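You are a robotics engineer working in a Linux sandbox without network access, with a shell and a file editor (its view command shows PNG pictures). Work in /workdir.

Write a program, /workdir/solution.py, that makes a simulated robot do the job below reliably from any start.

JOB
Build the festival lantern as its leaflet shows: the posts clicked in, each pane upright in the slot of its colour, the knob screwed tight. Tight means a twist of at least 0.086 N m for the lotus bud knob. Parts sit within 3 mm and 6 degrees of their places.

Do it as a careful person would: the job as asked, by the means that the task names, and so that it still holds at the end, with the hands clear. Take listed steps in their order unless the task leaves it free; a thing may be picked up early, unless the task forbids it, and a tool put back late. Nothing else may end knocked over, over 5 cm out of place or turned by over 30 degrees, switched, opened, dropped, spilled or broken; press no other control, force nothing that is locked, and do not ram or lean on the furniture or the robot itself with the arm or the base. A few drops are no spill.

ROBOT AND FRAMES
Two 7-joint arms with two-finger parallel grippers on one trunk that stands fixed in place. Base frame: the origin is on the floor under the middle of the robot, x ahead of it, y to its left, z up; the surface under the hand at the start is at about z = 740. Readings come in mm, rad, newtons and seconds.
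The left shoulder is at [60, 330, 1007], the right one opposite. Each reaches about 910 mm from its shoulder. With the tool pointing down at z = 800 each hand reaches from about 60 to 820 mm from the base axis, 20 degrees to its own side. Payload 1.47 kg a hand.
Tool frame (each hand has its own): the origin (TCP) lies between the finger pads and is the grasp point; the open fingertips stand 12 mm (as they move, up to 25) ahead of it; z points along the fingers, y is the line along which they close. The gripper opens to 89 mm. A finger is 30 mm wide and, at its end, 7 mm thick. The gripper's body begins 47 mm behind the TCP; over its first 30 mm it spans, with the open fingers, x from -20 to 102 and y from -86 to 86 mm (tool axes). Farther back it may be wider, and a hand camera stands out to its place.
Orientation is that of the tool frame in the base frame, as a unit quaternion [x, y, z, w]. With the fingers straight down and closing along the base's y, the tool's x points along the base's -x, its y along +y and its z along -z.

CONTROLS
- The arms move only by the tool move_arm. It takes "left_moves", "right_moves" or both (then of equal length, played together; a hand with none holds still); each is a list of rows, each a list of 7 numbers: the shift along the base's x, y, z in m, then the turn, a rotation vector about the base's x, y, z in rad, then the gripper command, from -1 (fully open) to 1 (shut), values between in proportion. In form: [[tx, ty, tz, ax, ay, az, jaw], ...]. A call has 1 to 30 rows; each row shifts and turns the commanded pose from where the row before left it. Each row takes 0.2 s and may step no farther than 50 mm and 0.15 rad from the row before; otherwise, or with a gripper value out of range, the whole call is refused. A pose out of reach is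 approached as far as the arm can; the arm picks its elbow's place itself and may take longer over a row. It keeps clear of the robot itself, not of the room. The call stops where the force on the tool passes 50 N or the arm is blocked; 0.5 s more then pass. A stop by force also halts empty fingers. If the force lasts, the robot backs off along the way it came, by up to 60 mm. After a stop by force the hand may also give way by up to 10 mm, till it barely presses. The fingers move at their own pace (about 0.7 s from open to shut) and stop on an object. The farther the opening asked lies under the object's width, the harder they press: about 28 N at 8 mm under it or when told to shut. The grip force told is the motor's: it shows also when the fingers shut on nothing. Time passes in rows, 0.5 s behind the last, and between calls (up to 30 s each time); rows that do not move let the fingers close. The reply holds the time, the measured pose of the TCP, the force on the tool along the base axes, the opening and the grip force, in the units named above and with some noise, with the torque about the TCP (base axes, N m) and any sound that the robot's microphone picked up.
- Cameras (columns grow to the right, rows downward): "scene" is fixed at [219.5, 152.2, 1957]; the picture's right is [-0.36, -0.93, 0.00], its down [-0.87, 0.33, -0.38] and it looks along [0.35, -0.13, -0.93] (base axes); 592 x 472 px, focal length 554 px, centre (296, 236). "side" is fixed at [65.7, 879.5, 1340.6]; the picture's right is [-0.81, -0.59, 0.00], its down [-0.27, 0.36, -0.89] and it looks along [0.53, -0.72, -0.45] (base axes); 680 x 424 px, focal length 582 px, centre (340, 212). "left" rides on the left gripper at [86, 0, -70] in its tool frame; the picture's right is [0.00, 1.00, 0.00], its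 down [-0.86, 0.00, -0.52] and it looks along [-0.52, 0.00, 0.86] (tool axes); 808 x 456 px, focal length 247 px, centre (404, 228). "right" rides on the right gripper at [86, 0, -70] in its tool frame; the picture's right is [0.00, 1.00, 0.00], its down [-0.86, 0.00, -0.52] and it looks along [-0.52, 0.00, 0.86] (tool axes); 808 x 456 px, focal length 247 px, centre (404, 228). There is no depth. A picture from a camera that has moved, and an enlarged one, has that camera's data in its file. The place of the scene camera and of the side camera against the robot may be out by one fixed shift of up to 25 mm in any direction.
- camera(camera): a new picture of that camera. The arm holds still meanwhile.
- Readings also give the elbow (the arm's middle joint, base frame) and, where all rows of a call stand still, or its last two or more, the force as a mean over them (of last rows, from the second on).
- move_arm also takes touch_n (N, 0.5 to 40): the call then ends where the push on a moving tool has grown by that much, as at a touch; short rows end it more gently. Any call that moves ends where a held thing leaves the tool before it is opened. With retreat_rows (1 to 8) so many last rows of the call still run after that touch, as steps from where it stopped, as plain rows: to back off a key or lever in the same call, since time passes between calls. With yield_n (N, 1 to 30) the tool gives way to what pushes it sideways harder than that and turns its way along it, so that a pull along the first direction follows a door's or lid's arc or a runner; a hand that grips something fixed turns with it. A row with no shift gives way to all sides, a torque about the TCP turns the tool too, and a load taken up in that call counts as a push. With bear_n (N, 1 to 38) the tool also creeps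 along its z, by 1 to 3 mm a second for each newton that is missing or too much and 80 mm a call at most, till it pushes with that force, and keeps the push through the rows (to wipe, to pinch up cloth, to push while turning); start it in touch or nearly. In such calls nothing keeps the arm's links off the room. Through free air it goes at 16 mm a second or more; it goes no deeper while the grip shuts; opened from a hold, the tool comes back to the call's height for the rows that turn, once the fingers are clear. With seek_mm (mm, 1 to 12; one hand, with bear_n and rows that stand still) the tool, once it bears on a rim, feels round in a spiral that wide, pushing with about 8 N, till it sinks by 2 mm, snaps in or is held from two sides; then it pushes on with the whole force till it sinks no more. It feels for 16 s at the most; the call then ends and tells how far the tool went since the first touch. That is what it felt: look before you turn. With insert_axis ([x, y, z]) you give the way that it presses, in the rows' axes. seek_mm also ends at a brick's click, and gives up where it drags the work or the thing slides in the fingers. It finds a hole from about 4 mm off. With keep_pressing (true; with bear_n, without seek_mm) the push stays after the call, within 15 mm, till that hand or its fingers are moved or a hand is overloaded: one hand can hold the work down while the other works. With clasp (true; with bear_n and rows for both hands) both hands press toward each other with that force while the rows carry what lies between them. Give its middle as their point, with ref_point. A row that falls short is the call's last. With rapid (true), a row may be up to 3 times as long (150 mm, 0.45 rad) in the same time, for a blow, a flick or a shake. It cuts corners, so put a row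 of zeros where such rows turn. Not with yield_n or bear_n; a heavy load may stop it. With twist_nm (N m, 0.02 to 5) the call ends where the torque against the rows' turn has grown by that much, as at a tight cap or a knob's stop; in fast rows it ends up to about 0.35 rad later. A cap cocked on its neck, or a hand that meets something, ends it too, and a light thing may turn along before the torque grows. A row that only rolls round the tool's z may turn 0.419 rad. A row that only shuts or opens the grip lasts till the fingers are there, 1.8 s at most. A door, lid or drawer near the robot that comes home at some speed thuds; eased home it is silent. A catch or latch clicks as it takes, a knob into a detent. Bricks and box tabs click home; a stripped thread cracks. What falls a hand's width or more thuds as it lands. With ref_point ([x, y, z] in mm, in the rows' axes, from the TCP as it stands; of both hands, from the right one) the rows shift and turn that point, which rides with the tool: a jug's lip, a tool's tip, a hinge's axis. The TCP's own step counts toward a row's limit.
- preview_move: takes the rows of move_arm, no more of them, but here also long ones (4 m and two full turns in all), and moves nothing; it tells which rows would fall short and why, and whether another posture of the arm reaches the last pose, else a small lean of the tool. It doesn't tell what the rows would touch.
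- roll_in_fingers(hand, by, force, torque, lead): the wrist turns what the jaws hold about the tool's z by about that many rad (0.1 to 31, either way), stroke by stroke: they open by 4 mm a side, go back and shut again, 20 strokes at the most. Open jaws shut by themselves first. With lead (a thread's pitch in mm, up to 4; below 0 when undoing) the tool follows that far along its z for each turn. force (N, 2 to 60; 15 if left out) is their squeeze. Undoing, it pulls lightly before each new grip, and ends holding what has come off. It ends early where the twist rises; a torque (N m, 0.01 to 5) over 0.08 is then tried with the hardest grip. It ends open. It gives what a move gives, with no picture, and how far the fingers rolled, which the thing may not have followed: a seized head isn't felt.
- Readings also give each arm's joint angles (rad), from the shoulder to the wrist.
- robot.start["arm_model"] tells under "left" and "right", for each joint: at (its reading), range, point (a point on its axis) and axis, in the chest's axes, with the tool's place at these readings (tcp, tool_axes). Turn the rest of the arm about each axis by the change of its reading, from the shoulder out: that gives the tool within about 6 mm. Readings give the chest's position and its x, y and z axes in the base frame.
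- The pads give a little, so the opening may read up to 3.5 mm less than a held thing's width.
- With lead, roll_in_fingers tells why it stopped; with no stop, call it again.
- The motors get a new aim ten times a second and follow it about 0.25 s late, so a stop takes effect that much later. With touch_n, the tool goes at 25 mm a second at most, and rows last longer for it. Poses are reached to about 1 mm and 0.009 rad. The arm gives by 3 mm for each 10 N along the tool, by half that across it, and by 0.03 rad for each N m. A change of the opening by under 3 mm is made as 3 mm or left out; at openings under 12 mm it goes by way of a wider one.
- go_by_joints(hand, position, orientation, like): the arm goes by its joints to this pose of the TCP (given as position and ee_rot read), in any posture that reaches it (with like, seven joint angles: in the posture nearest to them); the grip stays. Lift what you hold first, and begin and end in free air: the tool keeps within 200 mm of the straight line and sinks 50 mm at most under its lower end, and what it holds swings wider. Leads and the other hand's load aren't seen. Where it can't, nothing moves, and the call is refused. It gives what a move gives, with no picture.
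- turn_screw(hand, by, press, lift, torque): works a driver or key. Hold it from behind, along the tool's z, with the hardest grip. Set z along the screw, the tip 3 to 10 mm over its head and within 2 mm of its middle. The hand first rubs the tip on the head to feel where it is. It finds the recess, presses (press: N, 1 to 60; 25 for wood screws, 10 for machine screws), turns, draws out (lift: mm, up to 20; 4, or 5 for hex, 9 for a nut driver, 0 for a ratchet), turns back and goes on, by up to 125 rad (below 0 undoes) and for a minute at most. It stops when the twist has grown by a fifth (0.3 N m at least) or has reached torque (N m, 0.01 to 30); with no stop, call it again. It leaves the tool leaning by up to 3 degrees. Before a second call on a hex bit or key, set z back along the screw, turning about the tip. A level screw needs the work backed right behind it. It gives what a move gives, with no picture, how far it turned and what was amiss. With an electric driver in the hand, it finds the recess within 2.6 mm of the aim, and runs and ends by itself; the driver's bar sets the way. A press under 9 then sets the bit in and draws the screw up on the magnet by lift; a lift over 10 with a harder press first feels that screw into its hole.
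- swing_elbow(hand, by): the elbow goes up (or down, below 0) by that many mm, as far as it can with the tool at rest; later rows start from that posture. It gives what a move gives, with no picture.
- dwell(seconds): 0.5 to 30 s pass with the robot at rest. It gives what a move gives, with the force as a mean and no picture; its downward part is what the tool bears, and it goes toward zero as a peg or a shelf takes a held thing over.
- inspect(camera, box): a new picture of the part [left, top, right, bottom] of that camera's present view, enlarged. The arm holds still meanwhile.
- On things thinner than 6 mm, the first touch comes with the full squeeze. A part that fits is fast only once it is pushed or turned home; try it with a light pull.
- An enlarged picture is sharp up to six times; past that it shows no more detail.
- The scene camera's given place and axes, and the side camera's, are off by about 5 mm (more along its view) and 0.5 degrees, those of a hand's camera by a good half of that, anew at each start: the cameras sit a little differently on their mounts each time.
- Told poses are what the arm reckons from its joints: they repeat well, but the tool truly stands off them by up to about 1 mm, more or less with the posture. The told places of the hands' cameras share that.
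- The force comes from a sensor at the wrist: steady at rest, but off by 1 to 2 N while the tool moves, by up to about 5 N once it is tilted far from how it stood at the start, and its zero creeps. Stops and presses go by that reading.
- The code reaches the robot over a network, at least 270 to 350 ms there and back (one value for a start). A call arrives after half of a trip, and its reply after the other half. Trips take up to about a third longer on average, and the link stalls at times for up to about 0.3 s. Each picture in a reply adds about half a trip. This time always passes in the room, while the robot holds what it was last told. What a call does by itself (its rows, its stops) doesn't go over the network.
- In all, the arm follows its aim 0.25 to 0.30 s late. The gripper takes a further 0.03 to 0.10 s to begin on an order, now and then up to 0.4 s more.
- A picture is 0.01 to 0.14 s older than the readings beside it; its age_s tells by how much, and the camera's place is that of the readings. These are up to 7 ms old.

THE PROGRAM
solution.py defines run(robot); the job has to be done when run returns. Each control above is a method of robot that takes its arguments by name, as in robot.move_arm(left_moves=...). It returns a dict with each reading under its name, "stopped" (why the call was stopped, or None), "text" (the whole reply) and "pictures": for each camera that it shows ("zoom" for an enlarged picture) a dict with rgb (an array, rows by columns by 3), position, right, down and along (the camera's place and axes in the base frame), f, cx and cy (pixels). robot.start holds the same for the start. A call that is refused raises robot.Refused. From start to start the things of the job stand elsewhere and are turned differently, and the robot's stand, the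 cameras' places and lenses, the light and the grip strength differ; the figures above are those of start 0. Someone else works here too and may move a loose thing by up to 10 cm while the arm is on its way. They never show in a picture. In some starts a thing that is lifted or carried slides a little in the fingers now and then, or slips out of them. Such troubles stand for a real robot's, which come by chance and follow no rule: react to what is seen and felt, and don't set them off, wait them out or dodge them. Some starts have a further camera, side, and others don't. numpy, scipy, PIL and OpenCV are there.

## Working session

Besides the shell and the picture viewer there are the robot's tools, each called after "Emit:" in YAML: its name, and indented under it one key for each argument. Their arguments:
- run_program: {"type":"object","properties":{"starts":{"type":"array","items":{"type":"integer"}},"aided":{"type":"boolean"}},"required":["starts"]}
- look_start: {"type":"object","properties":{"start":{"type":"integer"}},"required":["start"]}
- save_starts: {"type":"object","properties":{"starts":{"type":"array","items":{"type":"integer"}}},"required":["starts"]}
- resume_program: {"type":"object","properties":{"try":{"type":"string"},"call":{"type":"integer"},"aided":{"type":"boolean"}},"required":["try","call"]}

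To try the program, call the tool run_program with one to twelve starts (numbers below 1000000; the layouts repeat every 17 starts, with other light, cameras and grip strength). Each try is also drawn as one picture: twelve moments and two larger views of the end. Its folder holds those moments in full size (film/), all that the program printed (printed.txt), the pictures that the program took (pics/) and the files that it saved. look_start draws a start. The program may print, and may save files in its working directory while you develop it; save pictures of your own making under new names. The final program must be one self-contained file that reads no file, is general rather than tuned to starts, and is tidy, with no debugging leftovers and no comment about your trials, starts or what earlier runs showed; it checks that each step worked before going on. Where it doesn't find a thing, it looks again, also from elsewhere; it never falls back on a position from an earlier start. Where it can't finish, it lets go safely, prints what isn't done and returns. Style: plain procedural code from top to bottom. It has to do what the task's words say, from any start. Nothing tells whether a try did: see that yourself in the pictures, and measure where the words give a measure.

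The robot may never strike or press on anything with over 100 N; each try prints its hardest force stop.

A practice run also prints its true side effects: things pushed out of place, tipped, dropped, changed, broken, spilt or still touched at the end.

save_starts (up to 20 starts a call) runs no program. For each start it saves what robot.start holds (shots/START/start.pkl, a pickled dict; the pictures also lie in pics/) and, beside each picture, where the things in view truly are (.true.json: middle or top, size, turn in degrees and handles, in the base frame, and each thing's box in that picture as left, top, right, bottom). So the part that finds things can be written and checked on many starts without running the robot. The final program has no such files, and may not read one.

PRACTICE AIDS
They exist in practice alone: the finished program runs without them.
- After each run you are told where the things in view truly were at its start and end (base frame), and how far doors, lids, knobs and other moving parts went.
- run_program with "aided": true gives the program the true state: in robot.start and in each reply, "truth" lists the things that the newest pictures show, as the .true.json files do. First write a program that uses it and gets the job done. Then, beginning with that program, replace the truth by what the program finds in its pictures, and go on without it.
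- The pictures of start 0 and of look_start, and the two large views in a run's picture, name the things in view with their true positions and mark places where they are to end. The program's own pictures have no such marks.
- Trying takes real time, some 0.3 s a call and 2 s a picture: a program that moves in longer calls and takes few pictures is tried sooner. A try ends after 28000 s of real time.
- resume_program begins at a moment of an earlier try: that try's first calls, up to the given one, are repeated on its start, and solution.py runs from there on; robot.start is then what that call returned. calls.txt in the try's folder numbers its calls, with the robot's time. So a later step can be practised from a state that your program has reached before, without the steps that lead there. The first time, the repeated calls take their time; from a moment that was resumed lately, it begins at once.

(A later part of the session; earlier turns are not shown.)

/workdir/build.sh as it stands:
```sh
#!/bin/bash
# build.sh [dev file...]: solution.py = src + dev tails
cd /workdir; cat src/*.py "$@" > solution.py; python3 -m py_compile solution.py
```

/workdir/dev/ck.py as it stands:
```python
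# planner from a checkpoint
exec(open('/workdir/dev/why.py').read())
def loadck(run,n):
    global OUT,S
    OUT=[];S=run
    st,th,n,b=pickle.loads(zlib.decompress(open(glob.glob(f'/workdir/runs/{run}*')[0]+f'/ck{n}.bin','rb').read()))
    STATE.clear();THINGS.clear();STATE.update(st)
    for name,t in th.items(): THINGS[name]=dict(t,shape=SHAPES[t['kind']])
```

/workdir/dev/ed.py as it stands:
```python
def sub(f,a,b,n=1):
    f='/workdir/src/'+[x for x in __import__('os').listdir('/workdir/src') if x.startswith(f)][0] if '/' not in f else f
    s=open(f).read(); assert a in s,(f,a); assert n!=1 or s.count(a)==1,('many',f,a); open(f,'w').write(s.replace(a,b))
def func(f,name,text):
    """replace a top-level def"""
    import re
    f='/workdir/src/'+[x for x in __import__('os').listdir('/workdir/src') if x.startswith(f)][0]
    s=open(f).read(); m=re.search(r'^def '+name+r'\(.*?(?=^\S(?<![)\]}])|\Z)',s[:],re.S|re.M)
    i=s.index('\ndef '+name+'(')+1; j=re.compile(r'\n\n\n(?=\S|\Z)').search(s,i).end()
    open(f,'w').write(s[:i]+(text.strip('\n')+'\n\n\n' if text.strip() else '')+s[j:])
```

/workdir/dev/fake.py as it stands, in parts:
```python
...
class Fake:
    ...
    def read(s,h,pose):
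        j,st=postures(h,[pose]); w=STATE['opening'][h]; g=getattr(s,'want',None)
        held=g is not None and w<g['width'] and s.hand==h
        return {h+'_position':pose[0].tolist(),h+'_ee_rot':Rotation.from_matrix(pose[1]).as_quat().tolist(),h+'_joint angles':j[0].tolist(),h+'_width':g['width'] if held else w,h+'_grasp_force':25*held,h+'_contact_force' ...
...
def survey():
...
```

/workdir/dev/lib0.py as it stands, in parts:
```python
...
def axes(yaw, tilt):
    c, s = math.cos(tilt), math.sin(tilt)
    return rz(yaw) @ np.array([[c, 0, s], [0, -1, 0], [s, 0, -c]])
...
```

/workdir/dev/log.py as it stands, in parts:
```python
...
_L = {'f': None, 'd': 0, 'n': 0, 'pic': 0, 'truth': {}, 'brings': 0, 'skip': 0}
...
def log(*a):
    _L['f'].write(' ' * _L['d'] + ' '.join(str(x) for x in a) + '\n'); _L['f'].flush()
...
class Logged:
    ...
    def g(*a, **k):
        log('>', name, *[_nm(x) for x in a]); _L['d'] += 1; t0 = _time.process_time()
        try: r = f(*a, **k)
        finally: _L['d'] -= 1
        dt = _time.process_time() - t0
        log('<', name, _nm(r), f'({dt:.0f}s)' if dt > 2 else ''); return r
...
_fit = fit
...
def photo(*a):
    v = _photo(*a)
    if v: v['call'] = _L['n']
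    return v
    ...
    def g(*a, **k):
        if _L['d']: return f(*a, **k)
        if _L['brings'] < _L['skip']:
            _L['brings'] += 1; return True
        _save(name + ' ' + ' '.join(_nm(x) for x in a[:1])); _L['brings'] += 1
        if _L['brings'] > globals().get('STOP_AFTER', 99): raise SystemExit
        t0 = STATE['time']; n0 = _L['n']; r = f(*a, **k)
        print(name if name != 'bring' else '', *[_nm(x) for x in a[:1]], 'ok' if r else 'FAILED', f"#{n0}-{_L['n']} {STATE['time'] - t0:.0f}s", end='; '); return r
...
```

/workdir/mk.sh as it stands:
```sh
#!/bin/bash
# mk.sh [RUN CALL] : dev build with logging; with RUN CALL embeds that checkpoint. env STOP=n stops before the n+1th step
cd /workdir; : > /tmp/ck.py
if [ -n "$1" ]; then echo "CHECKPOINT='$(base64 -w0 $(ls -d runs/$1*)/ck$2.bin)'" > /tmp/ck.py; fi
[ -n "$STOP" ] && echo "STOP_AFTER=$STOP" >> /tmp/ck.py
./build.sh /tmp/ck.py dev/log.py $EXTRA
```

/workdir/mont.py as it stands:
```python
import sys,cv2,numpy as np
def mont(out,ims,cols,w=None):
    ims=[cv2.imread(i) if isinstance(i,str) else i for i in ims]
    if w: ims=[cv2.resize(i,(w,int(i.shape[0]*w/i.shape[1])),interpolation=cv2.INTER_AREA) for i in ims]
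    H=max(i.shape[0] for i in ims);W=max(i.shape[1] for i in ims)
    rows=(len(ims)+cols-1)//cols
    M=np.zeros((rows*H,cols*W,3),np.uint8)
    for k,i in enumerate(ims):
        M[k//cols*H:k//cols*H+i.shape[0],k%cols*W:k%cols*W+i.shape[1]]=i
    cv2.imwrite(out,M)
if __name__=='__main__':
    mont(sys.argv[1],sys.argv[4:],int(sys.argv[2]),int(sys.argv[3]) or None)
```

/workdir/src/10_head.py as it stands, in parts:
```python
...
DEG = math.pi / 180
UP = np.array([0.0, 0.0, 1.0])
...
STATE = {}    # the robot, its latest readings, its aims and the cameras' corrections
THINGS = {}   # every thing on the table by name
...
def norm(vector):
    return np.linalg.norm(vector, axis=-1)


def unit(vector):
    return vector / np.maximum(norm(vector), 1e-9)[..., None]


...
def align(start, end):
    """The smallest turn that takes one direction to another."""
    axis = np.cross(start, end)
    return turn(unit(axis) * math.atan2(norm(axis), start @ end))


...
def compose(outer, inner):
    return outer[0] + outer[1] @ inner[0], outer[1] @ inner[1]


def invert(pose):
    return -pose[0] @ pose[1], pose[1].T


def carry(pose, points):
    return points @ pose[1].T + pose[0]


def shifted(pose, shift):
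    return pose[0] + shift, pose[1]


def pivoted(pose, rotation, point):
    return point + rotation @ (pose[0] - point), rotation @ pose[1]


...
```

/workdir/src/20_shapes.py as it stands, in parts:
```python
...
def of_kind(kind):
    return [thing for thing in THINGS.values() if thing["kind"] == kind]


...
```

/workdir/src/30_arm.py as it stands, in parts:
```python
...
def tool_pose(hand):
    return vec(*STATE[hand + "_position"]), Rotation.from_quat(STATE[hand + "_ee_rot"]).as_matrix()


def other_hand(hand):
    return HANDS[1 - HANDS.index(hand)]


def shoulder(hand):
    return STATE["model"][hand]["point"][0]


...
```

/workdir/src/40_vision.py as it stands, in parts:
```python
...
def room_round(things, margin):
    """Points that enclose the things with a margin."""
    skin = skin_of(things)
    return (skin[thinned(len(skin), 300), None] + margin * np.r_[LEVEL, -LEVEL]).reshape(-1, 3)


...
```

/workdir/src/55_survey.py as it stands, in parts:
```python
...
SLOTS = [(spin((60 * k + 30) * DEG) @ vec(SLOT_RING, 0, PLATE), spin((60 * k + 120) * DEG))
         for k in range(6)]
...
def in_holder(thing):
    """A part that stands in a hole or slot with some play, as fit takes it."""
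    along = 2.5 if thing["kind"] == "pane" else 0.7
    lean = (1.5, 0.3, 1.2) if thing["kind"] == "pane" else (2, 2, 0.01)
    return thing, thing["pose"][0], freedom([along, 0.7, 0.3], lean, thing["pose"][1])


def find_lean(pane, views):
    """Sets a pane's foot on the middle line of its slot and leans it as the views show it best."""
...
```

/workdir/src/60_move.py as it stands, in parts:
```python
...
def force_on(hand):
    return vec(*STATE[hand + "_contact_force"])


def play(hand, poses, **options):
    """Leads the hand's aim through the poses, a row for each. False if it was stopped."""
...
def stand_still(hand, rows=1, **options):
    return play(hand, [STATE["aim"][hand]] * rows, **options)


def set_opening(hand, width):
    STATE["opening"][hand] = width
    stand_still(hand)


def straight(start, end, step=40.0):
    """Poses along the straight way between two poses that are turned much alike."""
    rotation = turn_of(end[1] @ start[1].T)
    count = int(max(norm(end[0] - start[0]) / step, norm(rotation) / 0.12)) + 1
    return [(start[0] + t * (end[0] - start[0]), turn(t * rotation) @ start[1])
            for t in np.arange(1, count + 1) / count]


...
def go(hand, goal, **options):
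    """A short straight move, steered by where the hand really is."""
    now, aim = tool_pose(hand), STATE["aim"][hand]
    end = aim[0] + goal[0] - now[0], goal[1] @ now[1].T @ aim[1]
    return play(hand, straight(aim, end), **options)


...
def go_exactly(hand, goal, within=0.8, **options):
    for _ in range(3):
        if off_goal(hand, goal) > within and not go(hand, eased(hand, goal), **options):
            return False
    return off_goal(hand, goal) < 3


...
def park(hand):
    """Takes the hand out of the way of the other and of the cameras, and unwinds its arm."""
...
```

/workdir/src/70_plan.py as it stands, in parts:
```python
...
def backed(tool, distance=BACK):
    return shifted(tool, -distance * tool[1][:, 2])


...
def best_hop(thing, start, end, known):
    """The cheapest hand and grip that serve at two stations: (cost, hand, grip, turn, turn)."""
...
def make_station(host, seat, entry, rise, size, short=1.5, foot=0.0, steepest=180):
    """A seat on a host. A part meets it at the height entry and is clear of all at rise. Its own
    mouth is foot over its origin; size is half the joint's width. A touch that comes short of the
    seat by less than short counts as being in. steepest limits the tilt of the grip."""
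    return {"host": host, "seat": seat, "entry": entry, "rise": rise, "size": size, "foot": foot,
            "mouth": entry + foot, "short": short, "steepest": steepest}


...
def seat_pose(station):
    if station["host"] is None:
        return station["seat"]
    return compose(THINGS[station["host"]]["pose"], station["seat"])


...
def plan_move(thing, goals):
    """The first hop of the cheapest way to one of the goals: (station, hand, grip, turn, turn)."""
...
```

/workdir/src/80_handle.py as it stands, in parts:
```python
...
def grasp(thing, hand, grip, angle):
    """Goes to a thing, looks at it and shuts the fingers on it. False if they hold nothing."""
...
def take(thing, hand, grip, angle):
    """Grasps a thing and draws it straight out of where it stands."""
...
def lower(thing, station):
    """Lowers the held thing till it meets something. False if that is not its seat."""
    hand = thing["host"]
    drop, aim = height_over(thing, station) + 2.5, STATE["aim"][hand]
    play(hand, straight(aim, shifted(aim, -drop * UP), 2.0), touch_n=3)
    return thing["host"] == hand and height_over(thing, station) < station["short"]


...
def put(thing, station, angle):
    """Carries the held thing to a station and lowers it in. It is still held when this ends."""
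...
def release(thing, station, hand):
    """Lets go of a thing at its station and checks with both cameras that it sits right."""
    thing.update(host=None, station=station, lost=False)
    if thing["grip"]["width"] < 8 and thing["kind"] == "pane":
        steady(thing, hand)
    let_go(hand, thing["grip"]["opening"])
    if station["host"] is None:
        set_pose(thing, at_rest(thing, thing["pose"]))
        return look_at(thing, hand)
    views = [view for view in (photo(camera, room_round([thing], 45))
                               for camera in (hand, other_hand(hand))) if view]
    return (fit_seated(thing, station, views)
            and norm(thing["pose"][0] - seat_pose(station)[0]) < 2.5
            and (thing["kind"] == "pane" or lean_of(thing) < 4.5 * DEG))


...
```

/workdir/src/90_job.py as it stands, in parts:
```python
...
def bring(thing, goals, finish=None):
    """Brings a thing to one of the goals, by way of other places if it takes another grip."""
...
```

```bash
cd /workdir && grep -B4 "RES" runs/019_start2/log.txt | grep "fit.*pane\|RES" | cut -c1-150; ids=$(grep -B4 "RES" runs/019_start2/log.txt | grep "fit.*pane" | sed 's/.*fit \[\([0-9]*\)\].*/\1/'); python3 mont.py v/a.png 3 520 $(for i in $ids; do printf "runs/019_start2/f%04d.jpg " $i; done)
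```

```text
 > fit_seated pane 6 @base [view:left]
  fit [43] left pane 6 [463.7 -31.7 758.3] yaw 115.8 z [0.7 0.4] moved [-1.1  1.   0. ] 1.5deg ev 0.52 0.52 262
 RES m_plain lean 0.8 held 0.3 z 0.1 F 0.0 0.4 True -7.6
 > fit_seated pane 6 @base [view:left]
  fit [46] left pane 6 [466.1 -34.1 758.1] yaw 114.4 z [-0.1 -0. ] moved [ 1.1 -1.7 -0. ] 0.1deg ev 0.97 0.82 266
 RES m_cage lean -0.1 held 0.3 z -0.2 F 0.2 1.2 True -0.7
 > fit_seated pane 6 @base [view:left]
  fit [49] left pane 6 [465.1 -31.7 757.9] yaw 114.2 z [5.6 2.1] moved [-0.2  0.8 -0.1] 0.7deg ev 0.47 0.35 260
 RES m_cageup lean 5.9 held 0.1 z 0.2 F 0.3 0.6 False 2.5
 > fit_seated pane 6 @base [view:left]
  fit [52] left pane 6 [465.7 -32.5 757.9] yaw 114.2 z [-0.9 -0.5] moved [ 0.2 -0.4 -0.1] 1.0deg ev 0.90 0.80 269
 RES m_unload lean -1.0 held 0.2 z -0.2 F 0.1 0.5 True -1.3
 > fit_seated pane 6 @base [view:left]
  fit [55] left pane 6 [464.7 -31.5 758.1] yaw 115.6 z [1.5 0.6] moved [-0.8  0.9  0. ] 1.2deg ev 0.49 0.49 276
 RES m_full lean 1.5 held 0.1 z -0.2 F 0.4 0.5 True -7.8
 > fit_seated pane 6 @base [view:left]
  fit [58] left pane 6 [465.3 -31.7 758.2] yaw 114.3 z [-1.8 -0.8] moved [-0.4  0.2  0. ] 0.1deg ev 0.48 0.49 274
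 RES m_cage7 lean -1.9 held 0.2 z -0.8 F -0.1 0.6 True 5.1bash: printf: >: invalid number
bash: printf: fit_seated: invalid number
bash: printf: pane: invalid number
bash: printf: @base: invalid number
bash: printf: v: invalid number
bash: printf: >: invalid number
bash: printf: fit_seated: invalid number
bash: printf: pane: invalid number
bash: printf: @base: invalid number
bash: printf: v: invalid number
bash: printf: >: invalid number
bash: printf: fit_seated: invalid number
bash: printf: pane: invalid number
bash: printf: @base: invalid number
bash: printf: v: invalid number
bash: printf: >: invalid number
bash: printf: fit_seated: invalid number
bash: printf: pane: invalid number
bash: printf: @base: invalid number
bash: printf: v: invalid number
bash: printf: >: invalid number
bash: printf: fit_seated: invalid number
bash: printf: pane: invalid number
bash: printf: @base: invalid number
bash: printf: v: invalid number
bash: printf: >: invalid number
bash: printf: fit_seated: invalid number
bash: printf: pane: invalid number
bash: printf: @base: invalid number
bash: printf: v: invalid number
[ WARN:0@0.016] global loadsave.cpp:275 findDecoder imread_('runs/019_start2/f0000.jpg'): can't open/read file: check file path/integrity
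[ WARN:0@0.017] global loadsave.cpp:275 findDecoder imread_('runs/019_start2/f0000.jpg'): can't open/read file: check file path/integrity
[ WARN:0@0.017] global loadsave.cpp:275 findDecoder imread_('runs/019_start2/f0000.jpg'): can't open/read file: check file path/integrity
[ WARN:0@0.017] global loadsave.cpp:275 findDecoder imread_('runs/019_start2/f0006.jpg'): can't open/read file: check file path/integrity
[ WARN:0@0.017] global loadsave.cpp:275 findDecoder imread_('runs/019_start2/f0000.jpg'): can't open/read file: check file path/integrity
[ WARN:0@0.017] global loadsave.cpp:275 findDecoder imread_('runs/019_start2/f0000.jpg'): can't open/read file: check file path/integrity
[ WARN:0@0.021] global loadsave.cpp:275 findDecoder imread_('runs/019_start2/f0000.jpg'): can't open/read file: check file path/integrity
[ WARN:0@0.021] global loadsave.cpp:275 findDecoder imread_('runs/019_start2/f0000.jpg'): can't open/read file: check file path/integrity
[ WARN:0@0.021] global loadsave.cpp:275 findDecoder imread_('runs/019_start2/f0000.jpg'): can't open/read file: check file path/integrity
[ WARN:0@0.021] global loadsave.cpp:275 findDecoder imread_('runs/019_start2/f0006.jpg'): can't open/read file: check file path/integrity
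[ WARN:0@0.021] global loadsave.cpp:275 findDecoder imread_('runs/019_start2/f0000.jpg'): can't open/read file: check file path/integrity
[ WARN:0@0.021] global loadsave.cpp:275 findDecoder imread_('runs/019_start2/f0000.jpg'): can't open/read file: check file path/integrity
[ WARN:0@0.026] global loadsave.cpp:275 findDecoder imread_('runs/019_start2/f0000.jpg'): can't open/read file: check file path/integrity
[ WARN:0@0.026] global loadsave.cpp:275 findDecoder imread_('runs/019_start2/f0000.jpg'): can't open/read file: check file path/integrity
[ WARN:0@0.026] global loadsave.cpp:275 findDecoder imread_('runs/019_start2/f0000.jpg'): can't open/read file: check file path/integrity
[ WARN:0@0.026] global loadsave.cpp:275 findDecoder imread_('runs/019_start2/f0006.jpg'): can't open/read file: check file path/integrity
[ WARN:0@0.026] global loadsave.cpp:275 findDecoder imread_('runs/019_start2/f0000.jpg'): can't open/read file: check file path/integrity
[ WARN:0@0.026] global loadsave.cpp:275 findDecoder imread_('runs/019_start2/f0000.jpg'): can't open/read file: check file path/integrity
[ WARN:0@0.028] global loadsave.cpp:275 findDecoder imread_('runs/019_start2/f0000.jpg'): can't open/read file: check file path/integrity
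[ WARN:0@0.028] global loadsave.cpp:275 findDecoder imread_('runs/019_start2/f0000.jpg'): can't open/read file: check file path/integrity
[ WARN:0@0.028] global loadsave.cpp:275 findDecoder imread_('runs/019_start2/f0000.jpg'): can't open/read file: check file path/integrity
[ WARN:0@0.028] global loadsave.cpp:275 findDecoder imread_('runs/019_start2/f0006.jpg'): can't open/read file: check file path/integrity
[ WARN:0@0.028] global loadsave.cpp:275 findDecoder imread_('runs/019_start2/f0000.jpg'): can't open/read file: check file path/integrity
[ WARN:0@0.028] global loadsave.cpp:275 findDecoder imread_('runs/019_start2/f0000.jpg'): can't open/read file: check file path/integrity
[ WARN:0@0.030] global loadsave.cpp:275 findDecoder imread_('runs/019_start2/f0000.jpg'): can't open/read file: check file path/integrity
[ WARN:0@0.030] global loadsave.cpp:275 findDecoder imread_('runs/019_start2/f0000.jpg'): can't open/read file: check file path/integrity
[ WARN:0@0.030] global loadsave.cpp:275 findDecoder imread_('runs/019_start2/f0000.jpg'): can't open/read file: check file path/integrity
[ WARN:0@0.030] global loadsave.cpp:275 findDecoder imread_('runs/019_start2/f0006.jpg'): can't open/read file: check file path/integrity
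[ WARN:0@0.030] global loadsave.cpp:275 findDecoder imread_('runs/019_start2/f0000.jpg'): can't open/read file: check file path/integrity
[ WARN:0@0.030] global loadsave.cpp:275 findDecoder imread_('runs/019_start2/f0000.jpg'): can't open/read file: check file path/integrity
[ WARN:0@0.032] global loadsave.cpp:275 findDecoder imread_('runs/019_start2/f0000.jpg'): can't open/read file: check file path/integrity
[ WARN:0@0.032] global loadsave.cpp:275 findDecoder imread_('runs/019_start2/f0000.jpg'): can't open/read file: check file path/integrity
[ WARN:0@0.032] global loadsave.cpp:275 findDecoder imread_('runs/019_start2/f0000.jpg'): can't open/read file: check file path/integrity
[ WARN:0@0.032] global loadsave.cpp:275 findDecoder imread_('runs/019_start2/f0006.jpg'): can't open/read file: check file path/integrity
[ WARN:0@0.032] global loadsave.cpp:275 findDecoder imread_('runs/019_start2/f0000.jpg'): can't open/read file: check file path/integrity
[ WARN:0@0.032] global loadsave.cpp:275 findDecoder imread_('runs/019_start2/f0000.jpg'): can't open/read file: check file path/integrity
Traceback (most recent call last):
  File "/workdir/mont.py", line 12, in <module>
    mont(sys.argv[1],sys.argv[4:],int(sys.argv[2]),int(sys.argv[3]) or None)
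    ~~~~^^^^^^^^^^^^^^^^^^^^^^^^^^^^^^^^^^^^^^^^^^^^^^^^^^^^^^^^^^^^^^^^^^^^
  File "/workdir/mont.py", line 4, in mont
    if w: ims=[cv2.resize(i,(w,int(i.shape[0]*w/i.shape[1])),interpolation=cv2.INTER_AREA) for i in ims]
                                   ^^^^^^^
AttributeError: 'NoneType' object has no attribute 'shape'
```

```bash
cd /workdir && python3 mont.py v/a.png 3 520 runs/019_start2/f00{43,46,49,52,55,58}.jpg
```

```text
(no output)
```

View /workdir/v/a.png

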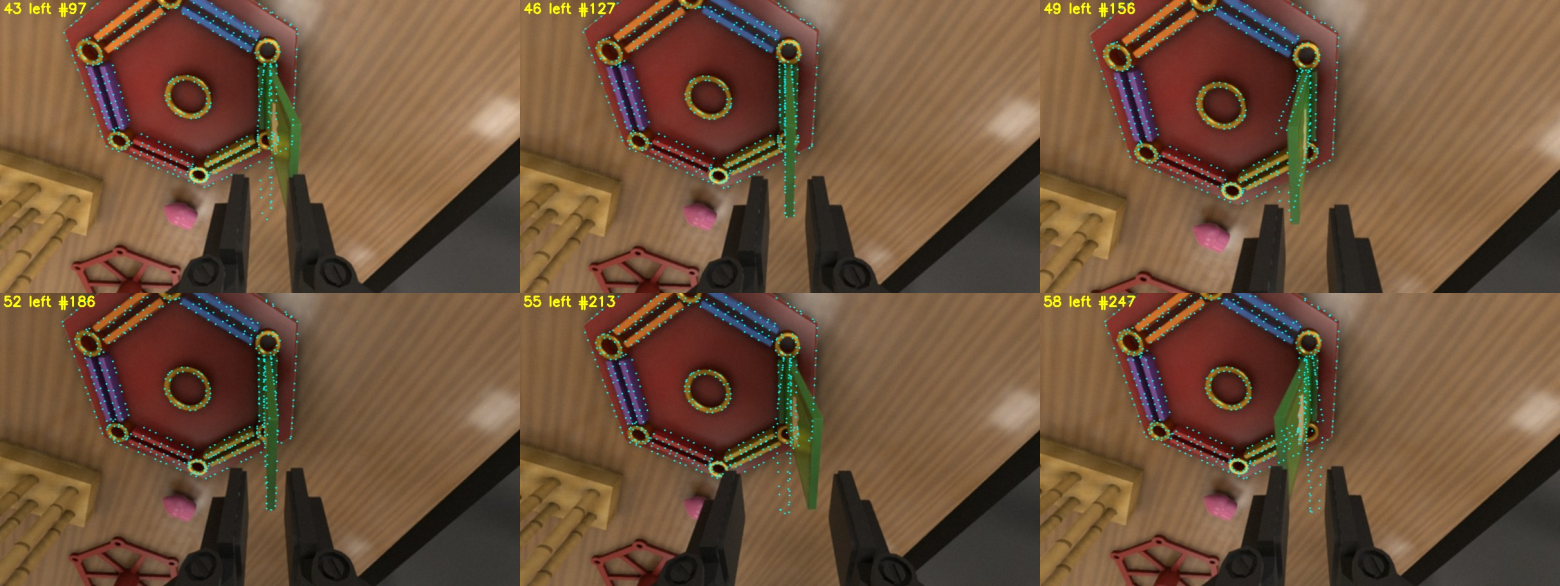

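```bash
cd /workdir && cat > /tmp/e.py <<'E'
exec(open('/workdir/dev/ed.py').read())
sub('55','''    thing.update(host=None, station=station, lost=False)
    if thing["kind"] == "pane":
        find_lean(thing, views)
''','''    thing.update(host=station["host"], station=station, lost=False)
    if thing["kind"] == "pane":
        find_lean(thing, views)
    thing["host"] = None
''')
E
python3 /tmp/e.py
cat > dev/x3.py <<'E'
def meas(pane,h,st):
    pane['host']='base'; v=photo(h,room_round([pane],10)); find_lean(pane,[v]); _fit([v],[in_holder(pane)])
    y=tool_pose(h)[1][:,1]; top=carry(pane['pose'],115*UP); foot=pane['pose'][0]
    t=min((t for t in STATE.get('truth') or [] if 'pane' in t['name']),key=lambda t:norm(np.array(t['centre'][:2])-foot[:2]))
    return (top-tool_pose(h)[0])@y,(top-foot)@y,(foot-seat_pose(st)[0])@y,t['tilt']
def fm(m): return '[tt %.1f lean %.1f foot %.1f T%d]'%m
def steady(p,h): pass
def build():
    survey()
    pane=min(of_kind('pane'),key=lambda p:p['pose'][0][0])
    slot=min(SLOTS,key=lambda s:norm(compose(THINGS['base']['pose'],s)[0]-shoulder('right')))
    st=make_station('base',slot,13.0,148,40); bring(pane,[st]); res={}
    _L['d']+=1
    for k in range(9):
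        w=(8,9.5,11)[k%3]
        pane.update(host='base',lost=False,station=st)
        here=make_station(None,pane['pose'],0,0,0); cost,*hop=best_hop(pane,here,here,{})
        if cost==math.inf or not grasp(pane,*hop[:3]): log('NOGRASP'); continue
        h=hop[0]; foot,axes=pane['pose']
        go_exactly(h,pivoted(tool_pose(h),align(axes[:,2],UP),foot),touch_n=8)
        go(h,shifted(tool_pose(h),4*UP)); lower(pane,st)
        out=[fm(meas(pane,h,st))]; set_opening(h,w); out+=[STATE[h+'_width'],fm(meas(pane,h,st))]; stand_still(h,3); out.append(fm(meas(pane,h,st)))
        set_opening(h,17); m=meas(pane,h,st); out.append(fm(m)); log('RES',*out)
        if abs(m[1])<2.5:
            y=tool_pose(h)[1][:,1]; home=STATE['aim'][h]; sg=1 if k%2 else -1; out=[]
            for d in (1,2,3,4,5):
                goal=shifted(home,y*(m[0]-m[1]+sg*(6+d))); play(h,straight(STATE['aim'][h],goal,1.0)); a=meas(pane,h,st)
                play(h,straight(STATE['aim'][h],home,1.0)); b=meas(pane,h,st); out.append(f'{a[1]:.1f}>{b[1]:.1f}')
                if abs(b[1])>4: break
            log('PUSH',*out)
        go(h,backed(tool_pose(h))); log('END',fm(meas(pane,h,st)))
E
EXTRA=dev/x3.py ./mk.sh
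```

```text
(no output)
```

Emit:
run_program:
  starts: [2,7]
  aided: true

```text
start 2: the program ran to its end; ended at 428 s after 267 calls; force stops 0; side effects: none; picture: runs/020_start2/film.png
truly, at the start (base frame, mm): lantern base middle [527.0, -4.0, 756.0], turned 175.0 degrees; lantern lamp middle [723.0, -84.0, 790.0], turned 30.0 degrees; shadow drum middle [851.0, -113.0, 768.0], turned -71.0 degrees; carp pane middle [643.0, -163.0, 805.0], turned -92.0 degrees; star pane middle [748.0, -167.0, 805.0], turned -92.0 degrees; lotus pane middle [573.0, -160.0, 805.0], turned -92.0 degrees; moon pane middle [678.0, -164.0, 805.0], turned -92.0 degrees; hare pane middle [608.0, -161.0, 805.0], turned -92.0 degrees; drum pane middle [713.0, -166.0, 805.0], turned -92.0 degrees; top frame middle [524.0, 340.0, 772.0], turned 171.0 degrees; lantern roof middle [635.0, -391.0, 762.0], turned -34.0 degrees; lantern post middle [610.0, 205.0, 813.0], turned -90.0 degrees; lantern post middle [650.0, 205.0, 813.0], turned -90.0 degrees; lantern post middle [690.0, 205.0, 813.0], turned -90.0 degrees; lantern post middle [610.0, 165.0, 813.0], turned -90.0 degrees; lantern post middle [650.0, 165.0, 813.0], turned -90.0 degrees
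truly, at the end (base frame, mm): lantern base middle [531.0, -2.0, 756.0], turned 174.0 degrees; lantern lamp middle [723.0, -84.0, 790.0], turned 30.0 degrees; shadow drum middle [851.0, -113.0, 768.0], turned -71.0 degrees; carp pane middle [643.0, -163.0, 805.0], turned -92.0 degrees; star pane middle [748.0, -167.0, 805.0], turned -92.0 degrees; lotus pane middle [473.0, -28.0, 817.0], turned -66.0 degrees; moon pane middle [678.0, -164.0, 805.0], turned -92.0 degrees; hare pane middle [608.0, -161.0, 805.0], turned -92.0 degrees; drum pane middle [713.0, -166.0, 805.0], turned -92.0 degrees; top frame middle [524.0, 340.0, 772.0], turned 171.0 degrees; lantern roof middle [635.0, -391.0, 762.0], turned -34.0 degrees; lantern post middle [610.0, 205.0, 813.0], turned -90.0 degrees; lantern post middle [650.0, 205.0, 813.0], turned -90.0 degrees; lantern post middle [690.0, 205.0, 813.0], turned -90.0 degrees; lantern post middle [610.0, 165.0, 813.0], turned -90.0 degrees; lantern post middle [650.0, 165.0, 813.0], turned -90.0 degrees
survey ok #2-38 84s;  pane 6 ok #38-72 60s; The lantern is built.
cpu 51s calls 267 time 428

start 7: the program ran to its end; ended at 437 s after 270 calls; force stops 0; side effects: none; picture: runs/020_start7/film.png
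truly, at the start (base frame, mm): lantern base middle [611.0, 42.0, 756.0], turned -78.0 degrees; lantern lamp middle [805.0, 9.0, 790.0], turned -93.0 degrees; shadow drum middle [922.0, -167.0, 768.0], turned -81.0 degrees; carp pane middle [642.0, -181.0, 805.0], turned -78.0 degrees; star pane middle [745.0, -160.0, 805.0], turned -78.0 degrees; lotus pane middle [574.0, -195.0, 805.0], turned -78.0 degrees; moon pane middle [677.0, -174.0, 805.0], turned -78.0 degrees; hare pane middle [608.0, -188.0, 805.0], turned -78.0 degrees; drum pane middle [711.0, -167.0, 805.0], turned -78.0 degrees; top frame middle [716.0, 426.0, 772.0], turned 89.0 degrees; lantern roof middle [676.0, -402.0, 762.0], turned 16.0 degrees; lantern post middle [674.0, 246.0, 813.0], turned -86.0 degrees; lantern post middle [714.0, 249.0, 813.0], turned -86.0 degrees; lantern post middle [754.0, 252.0, 813.0], turned -86.0 degrees; lantern post middle [677.0, 206.0, 813.0], turned -86.0 degrees; lantern post middle [717.0, 209.0, 813.0], turned -86.0 degrees
truly, at the end (base frame, mm): lantern base middle [611.0, 41.0, 756.0], turned -78.0 degrees; lantern lamp middle [805.0, 9.0, 790.0], turned -93.0 degrees; shadow drum middle [922.0, -167.0, 768.0], turned -81.0 degrees; carp pane middle [642.0, -181.0, 805.0], turned -78.0 degrees; star pane middle [745.0, -160.0, 805.0], turned -78.0 degrees; lotus pane middle [550.0, 27.0, 817.0], turned -78.0 degrees; moon pane middle [677.0, -174.0, 805.0], turned -78.0 degrees; hare pane middle [608.0, -188.0, 805.0], turned -78.0 degrees; drum pane middle [711.0, -167.0, 805.0], turned -78.0 degrees; top frame middle [716.0, 426.0, 772.0], turned 89.0 degrees; lantern roof middle [676.0, -402.0, 762.0], turned 16.0 degrees; lantern post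 middle [674.0, 246.0, 813.0], turned -86.0 degrees; lantern post middle [714.0, 249.0, 813.0], turned -86.0 degrees; lantern post middle [754.0, 252.0, 813.0], turned -86.0 degrees; lantern post middle [677.0, 206.0, 813.0], turned -86.0 degrees; lantern post middle [717.0, 209.0, 813.0], turned -86.0 degrees
survey ok #2-38 84s;  pane 1 ok #38-88 92s; The lantern is built.
cpu 51s calls 270 time 437
```

```bash
cd /workdir && for s in 2 7; do grep " RES\|PUSH\| END \[\|NOGRASP" runs/020_start$s/log.txt | cut -c1-300; done
```

```text
 RES [tt -0.8 lean -0.9 foot -0.2 T1] 8.0 [tt -2.7 lean -4.1 foot 0.3 T2] [tt -2.7 lean -4.1 foot 0.3 T2] [tt -7.1 lean -9.3 foot 0.2 T4]
 END [tt -12.4 lean -13.4 foot -0.3 T7]
 RES [tt -1.0 lean 0.5 foot -0.5 T0] 10.1 [tt -2.5 lean -2.4 foot 0.7 T1] [tt -2.5 lean -2.3 foot 0.6 T1] [tt -2.4 lean -2.3 foot 0.7 T1]
 PUSH 0.9>-1.2 2.8>1.1 5.1>5.2
 END [tt 3.4 lean 5.3 foot -0.3 T2]
 RES [tt -1.0 lean -0.4 foot -0.0 T0] 10.8 [tt 2.2 lean 2.9 foot -0.1 T1] [tt 1.7 lean 2.3 foot -0.1 T1] [tt 1.6 lean 2.3 foot -0.1 T1]
 PUSH -3.3>-3.6 -13.7>-8.0
 END [tt -12.6 lean -13.6 foot 0.6 T7]
 RES [tt -1.0 lean -0.4 foot -0.0 T0] 8.0 [tt -1.1 lean -0.4 foot -0.1 T0] [tt -1.2 lean -0.7 foot 0.0 T1] [tt 5.4 lean 6.1 foot -0.2 T3]
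 END [tt 10.8 lean 12.7 foot -0.2 T7]
 RES [tt -1.0 lean -0.8 foot -0.4 T0] 10.1 [tt -2.3 lean -3.1 foot 0.4 T1] [tt -2.3 lean -3.1 foot 0.4 T1] [tt -2.3 lean -3.1 foot 0.5 T1]
 END [tt -3.1 lean -2.7 foot -0.2 T1]
 RES [tt -1.0 lean -0.9 foot 0.2 T1] 10.8 [tt -4.4 lean -5.3 foot 0.3 T2] [tt -4.3 lean -5.3 foot 0.4 T2] [tt -7.1 lean -9.5 foot 0.7 T4]
 END [tt -7.1 lean -7.4 foot 0.4 T4]
 RES [tt -1.1 lean -1.0 foot -0.7 T1] 8.0 [tt 0.6 lean -0.1 foot -0.8 T0] [tt 0.7 lean -0.1 foot -0.7 T0] [tt 5.5 lean 4.4 foot -0.4 T3]
 END [tt 12.7 lean 11.7 foot 0.1 T7]
 RES [tt -0.8 lean -0.7 foot -0.3 T1] 10.1 [tt -2.2 lean -2.7 foot 0.4 T1] [tt -2.2 lean -2.7 foot 0.3 T1] [tt -2.3 lean -2.6 foot 0.2 T1]
 END [tt -2.0 lean -3.0 foot -0.6 T1]
 RES [tt -1.0 lean -0.8 foot -0.4 T0] 10.8 [tt -0.4 lean -0.2 foot -1.4 T0] [tt -0.3 lean -0.7 foot -0.9 T0] [tt -0.3 lean -0.7 foot -0.9 T0]
 PUSH -4.1>-0.3 -14.5>-8.6
 END [tt -13.7 lean -14.4 foot 0.2 T7]
 RES [tt -1.0 lean -0.7 foot -0.0 T0] 8.0 [tt -1.3 lean -1.2 foot 0.1 T0] [tt -1.2 lean -1.1 foot 0.1 T0] [tt 5.2 lean 5.7 foot -0.1 T3]
 END [tt -13.5 lean -12.5 foot -0.3 T7]
 RES [tt -0.8 lean -0.5 foot 0.3 T0] 10.1 [tt 0.6 lean 1.1 foot -0.0 T1] [tt 2.0 lean 2.7 foot -0.2 T1] [tt 5.6 lean 6.3 foot -0.2 T3]
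 END [tt 12.1 lean 12.5 foot 0.4 T7]
 RES [tt -0.9 lean -1.3 foot -0.2 T0] 10.7 [tt -3.2 lean -3.5 foot -0.3 T1] [tt -3.2 lean -3.5 foot -0.3 T1] [tt -3.2 lean -3.5 foot -0.3 T1]
 END [tt -2.7 lean -3.5 foot 0.0 T1]
 RES [tt -0.5 lean -1.1 foot 0.0 T0] 8.0 [tt 0.3 lean 0.1 foot -0.4 T1] [tt -0.0 lean -0.4 foot -0.2 T1] [tt -6.3 lean -6.7 foot -0.2 T3]
 END [tt 12.4 lean 11.9 foot 0.3 T7]
 RES [tt -0.9 lean -1.0 foot 0.3 T0] 10.1 [tt 1.1 lean 1.5 foot -0.2 T0] [tt 2.0 lean 2.4 foot -0.3 T1] [tt 5.4 lean 5.7 foot -0.1 T3]
 END [tt 13.1 lean 14.2 foot -0.9 T7]
 RES [tt -1.2 lean -1.0 foot -0.5 T0] 10.7 [tt 2.2 lean 2.9 foot -1.0 T2] [tt 2.3 lean 2.8 foot -0.8 T2] [tt 5.2 lean 5.8 foot -0.9 T3]
 END [tt 11.9 lean 11.6 foot 0.5 T7]
 RES [tt -0.7 lean -1.1 foot 0.0 T0] 8.0 [tt -0.8 lean -1.0 foot -0.2 T0] [tt -0.9 lean -1.0 foot -0.2 T0] [tt -0.7 lean -1.0 foot -0.2 T0]
 PUSH -1.9>-2.1 -2.5>2.0 -14.6>-7.8
 END [tt -13.2 lean -15.0 foot 1.0 T7]
 RES [tt -0.7 lean -1.1 foot -0.2 T0] 10.1 [tt -2.1 lean -2.3 foot -0.5 T1] [tt 0.8 lean 0.7 foot -0.6 T1] [tt -3.5 lean -3.6 foot -0.6 T1]
 END [tt -3.6 lean -3.3 foot -0.3 T1]
 RES [tt -1.0 lean -0.4 foot 0.5 T0] 10.7 [tt -2.6 lean -2.0 foot 0.5 T1] [tt -2.5 lean -2.0 foot 0.5 T1] [tt -2.6 lean -2.0 foot 0.5 T1]
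 PUSH -1.9>-2.1 -13.6>-6.4
 END [tt -15.1 lean -12.7 foot -0.1 T7]
```

```bash
cd /workdir
python3 - <<'E'
s=open('dev/x3.py').read()
i=s.index('    for k in range(9):')
s=s[:i]+'''    V=[(1.0,0.7,9.5),(1.5,1.3,9.5),(1.0,1.3,0),(1.5,0.7,0),(1.0,1.3,9.5),(1.5,0.7,9.5),(1.5,1.3,0),(1.0,2.0,9.5)]
    for k in range(24):
        ln,sh,w=V[k%8]; sg=1 if (k+k//8)%2 else -1
        pane.update(host='base',lost=False,station=st)
        here=make_station(None,pane['pose'],0,0,0); cost,*hop=best_hop(pane,here,here,{})
        if cost==math.inf or not grasp(pane,*hop[:3]): log('NOGRASP'); continue
        h=hop[0]; foot,axes=pane['pose']
        go_exactly(h,pivoted(tool_pose(h),align(axes[:,2],UP),foot),touch_n=8)
        go(h,shifted(tool_pose(h),4*UP)); f0=force_on(h); lower(pane,st)
        y=sg*tool_pose(h)[1][:,1]; foot,axes=pane['pose']
        goal=shifted(pivoted(tool_pose(h),align(axes[:,2],unit(UP+ln*DEG*y)),foot),y*(sh+(seat_pose(st)[0]-foot)@y)+0.3*UP)
        go(h,goal); go_exactly(h,goal,0.5); f=force_on(h)-f0; e=(tool_pose(h)[0]-goal[0])@y
        def L(): m=meas(pane,h,st); return round(sg*(m[1]+0.9),1),m[3]
        out=[L()[0]]
        if w: set_opening(h,w); stand_still(h,2); out.append(L()[0])
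        set_opening(h,17); go(h,backed(tool_pose(h))); log('RES',V[k%8],sg,f'F {f@y:.1f} {f[2]:.1f} e {e:.1f}',*out,'END',*L())
'''
open('dev/x3.py','w').write(s)
E
EXTRA=dev/x3.py ./mk.sh
```

```text
(no output)
```

Emit:
run_program:
  starts: [2,7]
  aided: true

```text
start 2: the program ran to its end; ended at 748 s after 513 calls; force stops 0; side effects: none; picture: runs/021_start2/film.png
truly, at the start (base frame, mm): lantern base middle [527.0, -4.0, 756.0], turned 175.0 degrees; lantern lamp middle [723.0, -84.0, 790.0], turned 30.0 degrees; shadow drum middle [851.0, -113.0, 768.0], turned -71.0 degrees; carp pane middle [643.0, -163.0, 805.0], turned -92.0 degrees; star pane middle [748.0, -167.0, 805.0], turned -92.0 degrees; lotus pane middle [573.0, -160.0, 805.0], turned -92.0 degrees; moon pane middle [678.0, -164.0, 805.0], turned -92.0 degrees; hare pane middle [608.0, -161.0, 805.0], turned -92.0 degrees; drum pane middle [713.0, -166.0, 805.0], turned -92.0 degrees; top frame middle [524.0, 340.0, 772.0], turned 171.0 degrees; lantern roof middle [635.0, -391.0, 762.0], turned -34.0 degrees; lantern post middle [610.0, 205.0, 813.0], turned -90.0 degrees; lantern post middle [650.0, 205.0, 813.0], turned -90.0 degrees; lantern post middle [690.0, 205.0, 813.0], turned -90.0 degrees; lantern post middle [610.0, 165.0, 813.0], turned -90.0 degrees; lantern post middle [650.0, 165.0, 813.0], turned -90.0 degrees
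truly, at the end (base frame, mm): lantern base middle [543.0, 2.0, 756.0], turned 173.0 degrees; lantern lamp middle [723.0, -84.0, 790.0], turned 30.0 degrees; shadow drum middle [851.0, -113.0, 768.0], turned -71.0 degrees; carp pane middle [644.0, -163.0, 805.0], turned -92.0 degrees; star pane middle [748.0, -167.0, 805.0], turned -92.0 degrees; lotus pane middle [477.0, -27.0, 817.0], turned -67.0 degrees; moon pane middle [678.0, -164.0, 805.0], turned -92.0 degrees; hare pane middle [609.0, -161.0, 805.0], turned -92.0 degrees; drum pane middle [713.0, -166.0, 805.0], turned -92.0 degrees; top frame middle [524.0, 340.0, 772.0], turned 171.0 degrees; lantern roof middle [635.0, -391.0, 762.0], turned -34.0 degrees; lantern post middle [610.0, 205.0, 813.0], turned -90.0 degrees; lantern post middle [650.0, 205.0, 813.0], turned -90.0 degrees; lantern post middle [690.0, 205.0, 813.0], turned -90.0 degrees; lantern post middle [610.0, 165.0, 813.0], turned -90.0 degrees; lantern post middle [650.0, 165.0, 813.0], turned -90.0 degrees
survey ok #2-37 82s;  pane 6 ok #37-67 55s; The lantern is built.
cpu 64s calls 513 time 748

start 7: the program ran to its end; ended at 397 s after 199 calls; force stops 0; side effects: none; picture: runs/021_start7/film.png
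truly, at the start (base frame, mm): lantern base middle [611.0, 42.0, 756.0], turned -78.0 degrees; lantern lamp middle [805.0, 9.0, 790.0], turned -93.0 degrees; shadow drum middle [922.0, -167.0, 768.0], turned -81.0 degrees; carp pane middle [642.0, -181.0, 805.0], turned -78.0 degrees; star pane middle [745.0, -160.0, 805.0], turned -78.0 degrees; lotus pane middle [574.0, -195.0, 805.0], turned -78.0 degrees; moon pane middle [677.0, -174.0, 805.0], turned -78.0 degrees; hare pane middle [608.0, -188.0, 805.0], turned -78.0 degrees; drum pane middle [711.0, -167.0, 805.0], turned -78.0 degrees; top frame middle [716.0, 426.0, 772.0], turned 89.0 degrees; lantern roof middle [676.0, -402.0, 762.0], turned 16.0 degrees; lantern post middle [674.0, 246.0, 813.0], turned -86.0 degrees; lantern post middle [714.0, 249.0, 813.0], turned -86.0 degrees; lantern post middle [754.0, 252.0, 813.0], turned -86.0 degrees; lantern post middle [677.0, 206.0, 813.0], turned -86.0 degrees; lantern post middle [717.0, 209.0, 813.0], turned -86.0 degrees
truly, at the end (base frame, mm): lantern base middle [611.0, 42.0, 756.0], turned -78.0 degrees; lantern lamp middle [805.0, 9.0, 790.0], turned -93.0 degrees; shadow drum middle [922.0, -167.0, 768.0], turned -81.0 degrees; carp pane middle [645.0, -184.0, 805.0], turned -77.0 degrees; star pane middle [746.0, -161.0, 805.0], turned -77.0 degrees; lotus pane middle [572.0, -200.0, 805.0], turned -77.0 degrees; moon pane middle [678.0, -176.0, 805.0], turned -77.0 degrees; hare pane middle [610.0, -192.0, 805.0], turned -77.0 degrees; drum pane middle [712.0, -168.0, 805.0], turned -77.0 degrees; top frame middle [716.0, 426.0, 772.0], turned 89.0 degrees; lantern roof middle [676.0, -402.0, 762.0], turned 16.0 degrees; lantern post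 middle [674.0, 246.0, 813.0], turned -86.0 degrees; lantern post middle [714.0, 249.0, 813.0], turned -86.0 degrees; lantern post middle [754.0, 252.0, 813.0], turned -86.0 degrees; lantern post middle [677.0, 206.0, 813.0], turned -86.0 degrees; lantern post middle [717.0, 209.0, 813.0], turned -86.0 degrees
survey ok #2-38 84s;  pane 1 FAILED #38-134 198s; The lantern is built.
cpu 61s calls 199 time 397
```

```bash
cd /workdir && cat runs/021_start*/log.txt | grep " RES\|NOGRASP" | sed 's/ *RES //' | sort -s -k1,3 | cut -c1-100
```

```text
 NOGRASP
 NOGRASP
 NOGRASP
 NOGRASP
 NOGRASP
 NOGRASP
 NOGRASP
 NOGRASP
 NOGRASP
 NOGRASP
 NOGRASP
 NOGRASP
 NOGRASP
 NOGRASP
 NOGRASP
 NOGRASP
 NOGRASP
 NOGRASP
 NOGRASP
 NOGRASP
 NOGRASP
 NOGRASP
 NOGRASP
 NOGRASP
(1.0, 0.7, 9.5) -1 F -2.0 0.5 e 0.3 0.7 5.6 END 12.4 7
(1.0, 0.7, 9.5) 1 F 0.7 -0.1 e -0.1 0.0 -1.5 END -1.3 0
(1.0, 0.7, 9.5) -1 F -2.3 3.0 e -0.3 0.2 1.7 END 1.5 2
(1.0, 1.3, 0) -1 F -1.7 1.1 e 0.7 1.1 END 12.2 7
(1.0, 1.3, 0) 1 F -1.1 0.1 e -0.3 0.8 END 3.4 2
(1.0, 1.3, 0) -1 F -1.1 0.3 e 0.5 1.3 END 12.9 7
(1.0, 1.3, 9.5) -1 F -1.7 1.3 e -0.4 0.6 5.3 END 11.5 7
(1.0, 1.3, 9.5) 1 F -0.8 0.1 e 0.1 1.2 4.6 END 4.8 2
(1.0, 1.3, 9.5) -1 F -2.1 0.4 e 0.6 0.8 3.4 END 2.7 2
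(1.0, 2.0, 9.5) 1 F -2.2 -0.3 e -0.0 2.0 4.7 END 4.4 2
(1.0, 2.0, 9.5) -1 F -2.4 0.2 e 0.3 1.2 6.4 END 12.8 7
(1.0, 2.0, 9.5) 1 F -2.7 0.3 e -0.5 2.2 3.1 END 3.5 2
(1.5, 0.7, 0) 1 F 0.1 0.3 e -0.7 0.7 END 11.6 7
(1.5, 0.7, 0) -1 F -1.9 -0.9 e 0.4 0.5 END 11.9 7
(1.5, 0.7, 0) 1 F -0.1 -0.1 e -0.0 0.8 END 10.8 7
(1.5, 0.7, 9.5) 1 F 0.0 -0.1 e 0.7 0.7 -2.6 END -2.2 0
(1.5, 0.7, 9.5) -1 F -2.9 0.9 e -0.3 1.0 6.1 END 10.7 7
(1.5, 0.7, 9.5) 1 F -1.2 0.7 e -0.3 0.8 3.2 END 11.2 7
(1.5, 1.3, 0) -1 F -2.8 2.0 e -0.5 1.1 END 11.3 7
(1.5, 1.3, 0) 1 F -0.9 -0.1 e -0.1 1.0 END 2.5 2
(1.5, 1.3, 0) -1 F -1.8 1.2 e 0.2 0.6 END 11.9 7
(1.5, 1.3, 9.5) 1 F -0.4 0.1 e -0.2 0.8 -2.3 END -2.0 0
(1.5, 1.3, 9.5) -1 F -1.9 0.9 e -0.3 1.0 5.9 END 11.3 7
(1.5, 1.3, 9.5) 1 F -1.4 -0.3 e 0.1 1.0 -2.1 END 11.8 7
```

```bash
cd /workdir && python3 - <<'E'
s=open('dev/x3.py').read()
i=s.index("    st=make_station('base',slot")
s=s[:i]+'''    st=make_station('base',slot,13.0,148,40); _L['d']+=1; g=np.random.default_rng(int(pane['pose'][0][0]))
    _,h,grip,a,b=plan_move(pane,[st]); take(pane,h,grip,a); put(pane,st,b); park(other_hand(h)); pane.update(host='base',station=st)
    home=tool_pose(h); y=home[1][:,1]; c=0.0; seat=compose(invert(seat_pose(st)),home); pane['host']='base'
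    for k in range(100):
        o=g.uniform(-1.2,1.2); sg=np.sign(o); ln=g.choice([0,0.7]); z=g.choice([-0.3,0.9]); w=g.choice([9,10.5,12.3]); cs=g.choice([0,1.5])
        if k: set_opening(h,0)
        foot=home[0]-113*UP
        goal=shifted(pivoted(home,align(UP,unit(UP+ln*sg*DEG*y)),foot),y*(c+o)+z*UP)
        go(h,shifted(goal,1.5*UP)); go(h,goal); stand_still(h,2); f=force_on(h); e=(tool_pose(h)[0]-goal[0])@y
        STATE['opening'][h]=w; a=STATE['aim'][h]; play(h,[a,a,a]+[shifted(a,y*sg*cs*t) for t in (.33,.66,1,1,1)]); f=f-force_on(h)
        STATE['opening'][h]=17; stand_still(h,6); m=meas(pane,h,st)
        log('RES',round(o+e,2),ln*sg,z,w,cs*sg,round(f@y,2),round(f[2],2),round(m[1]+.9,1),m[3],round(c,2))
        c+=0.15*np.clip(f@y,-2,2)
'''
open('dev/x3.py','w').write(s)
E
EXTRA=dev/x3.py ./mk.sh
```

```text
(no output)
```

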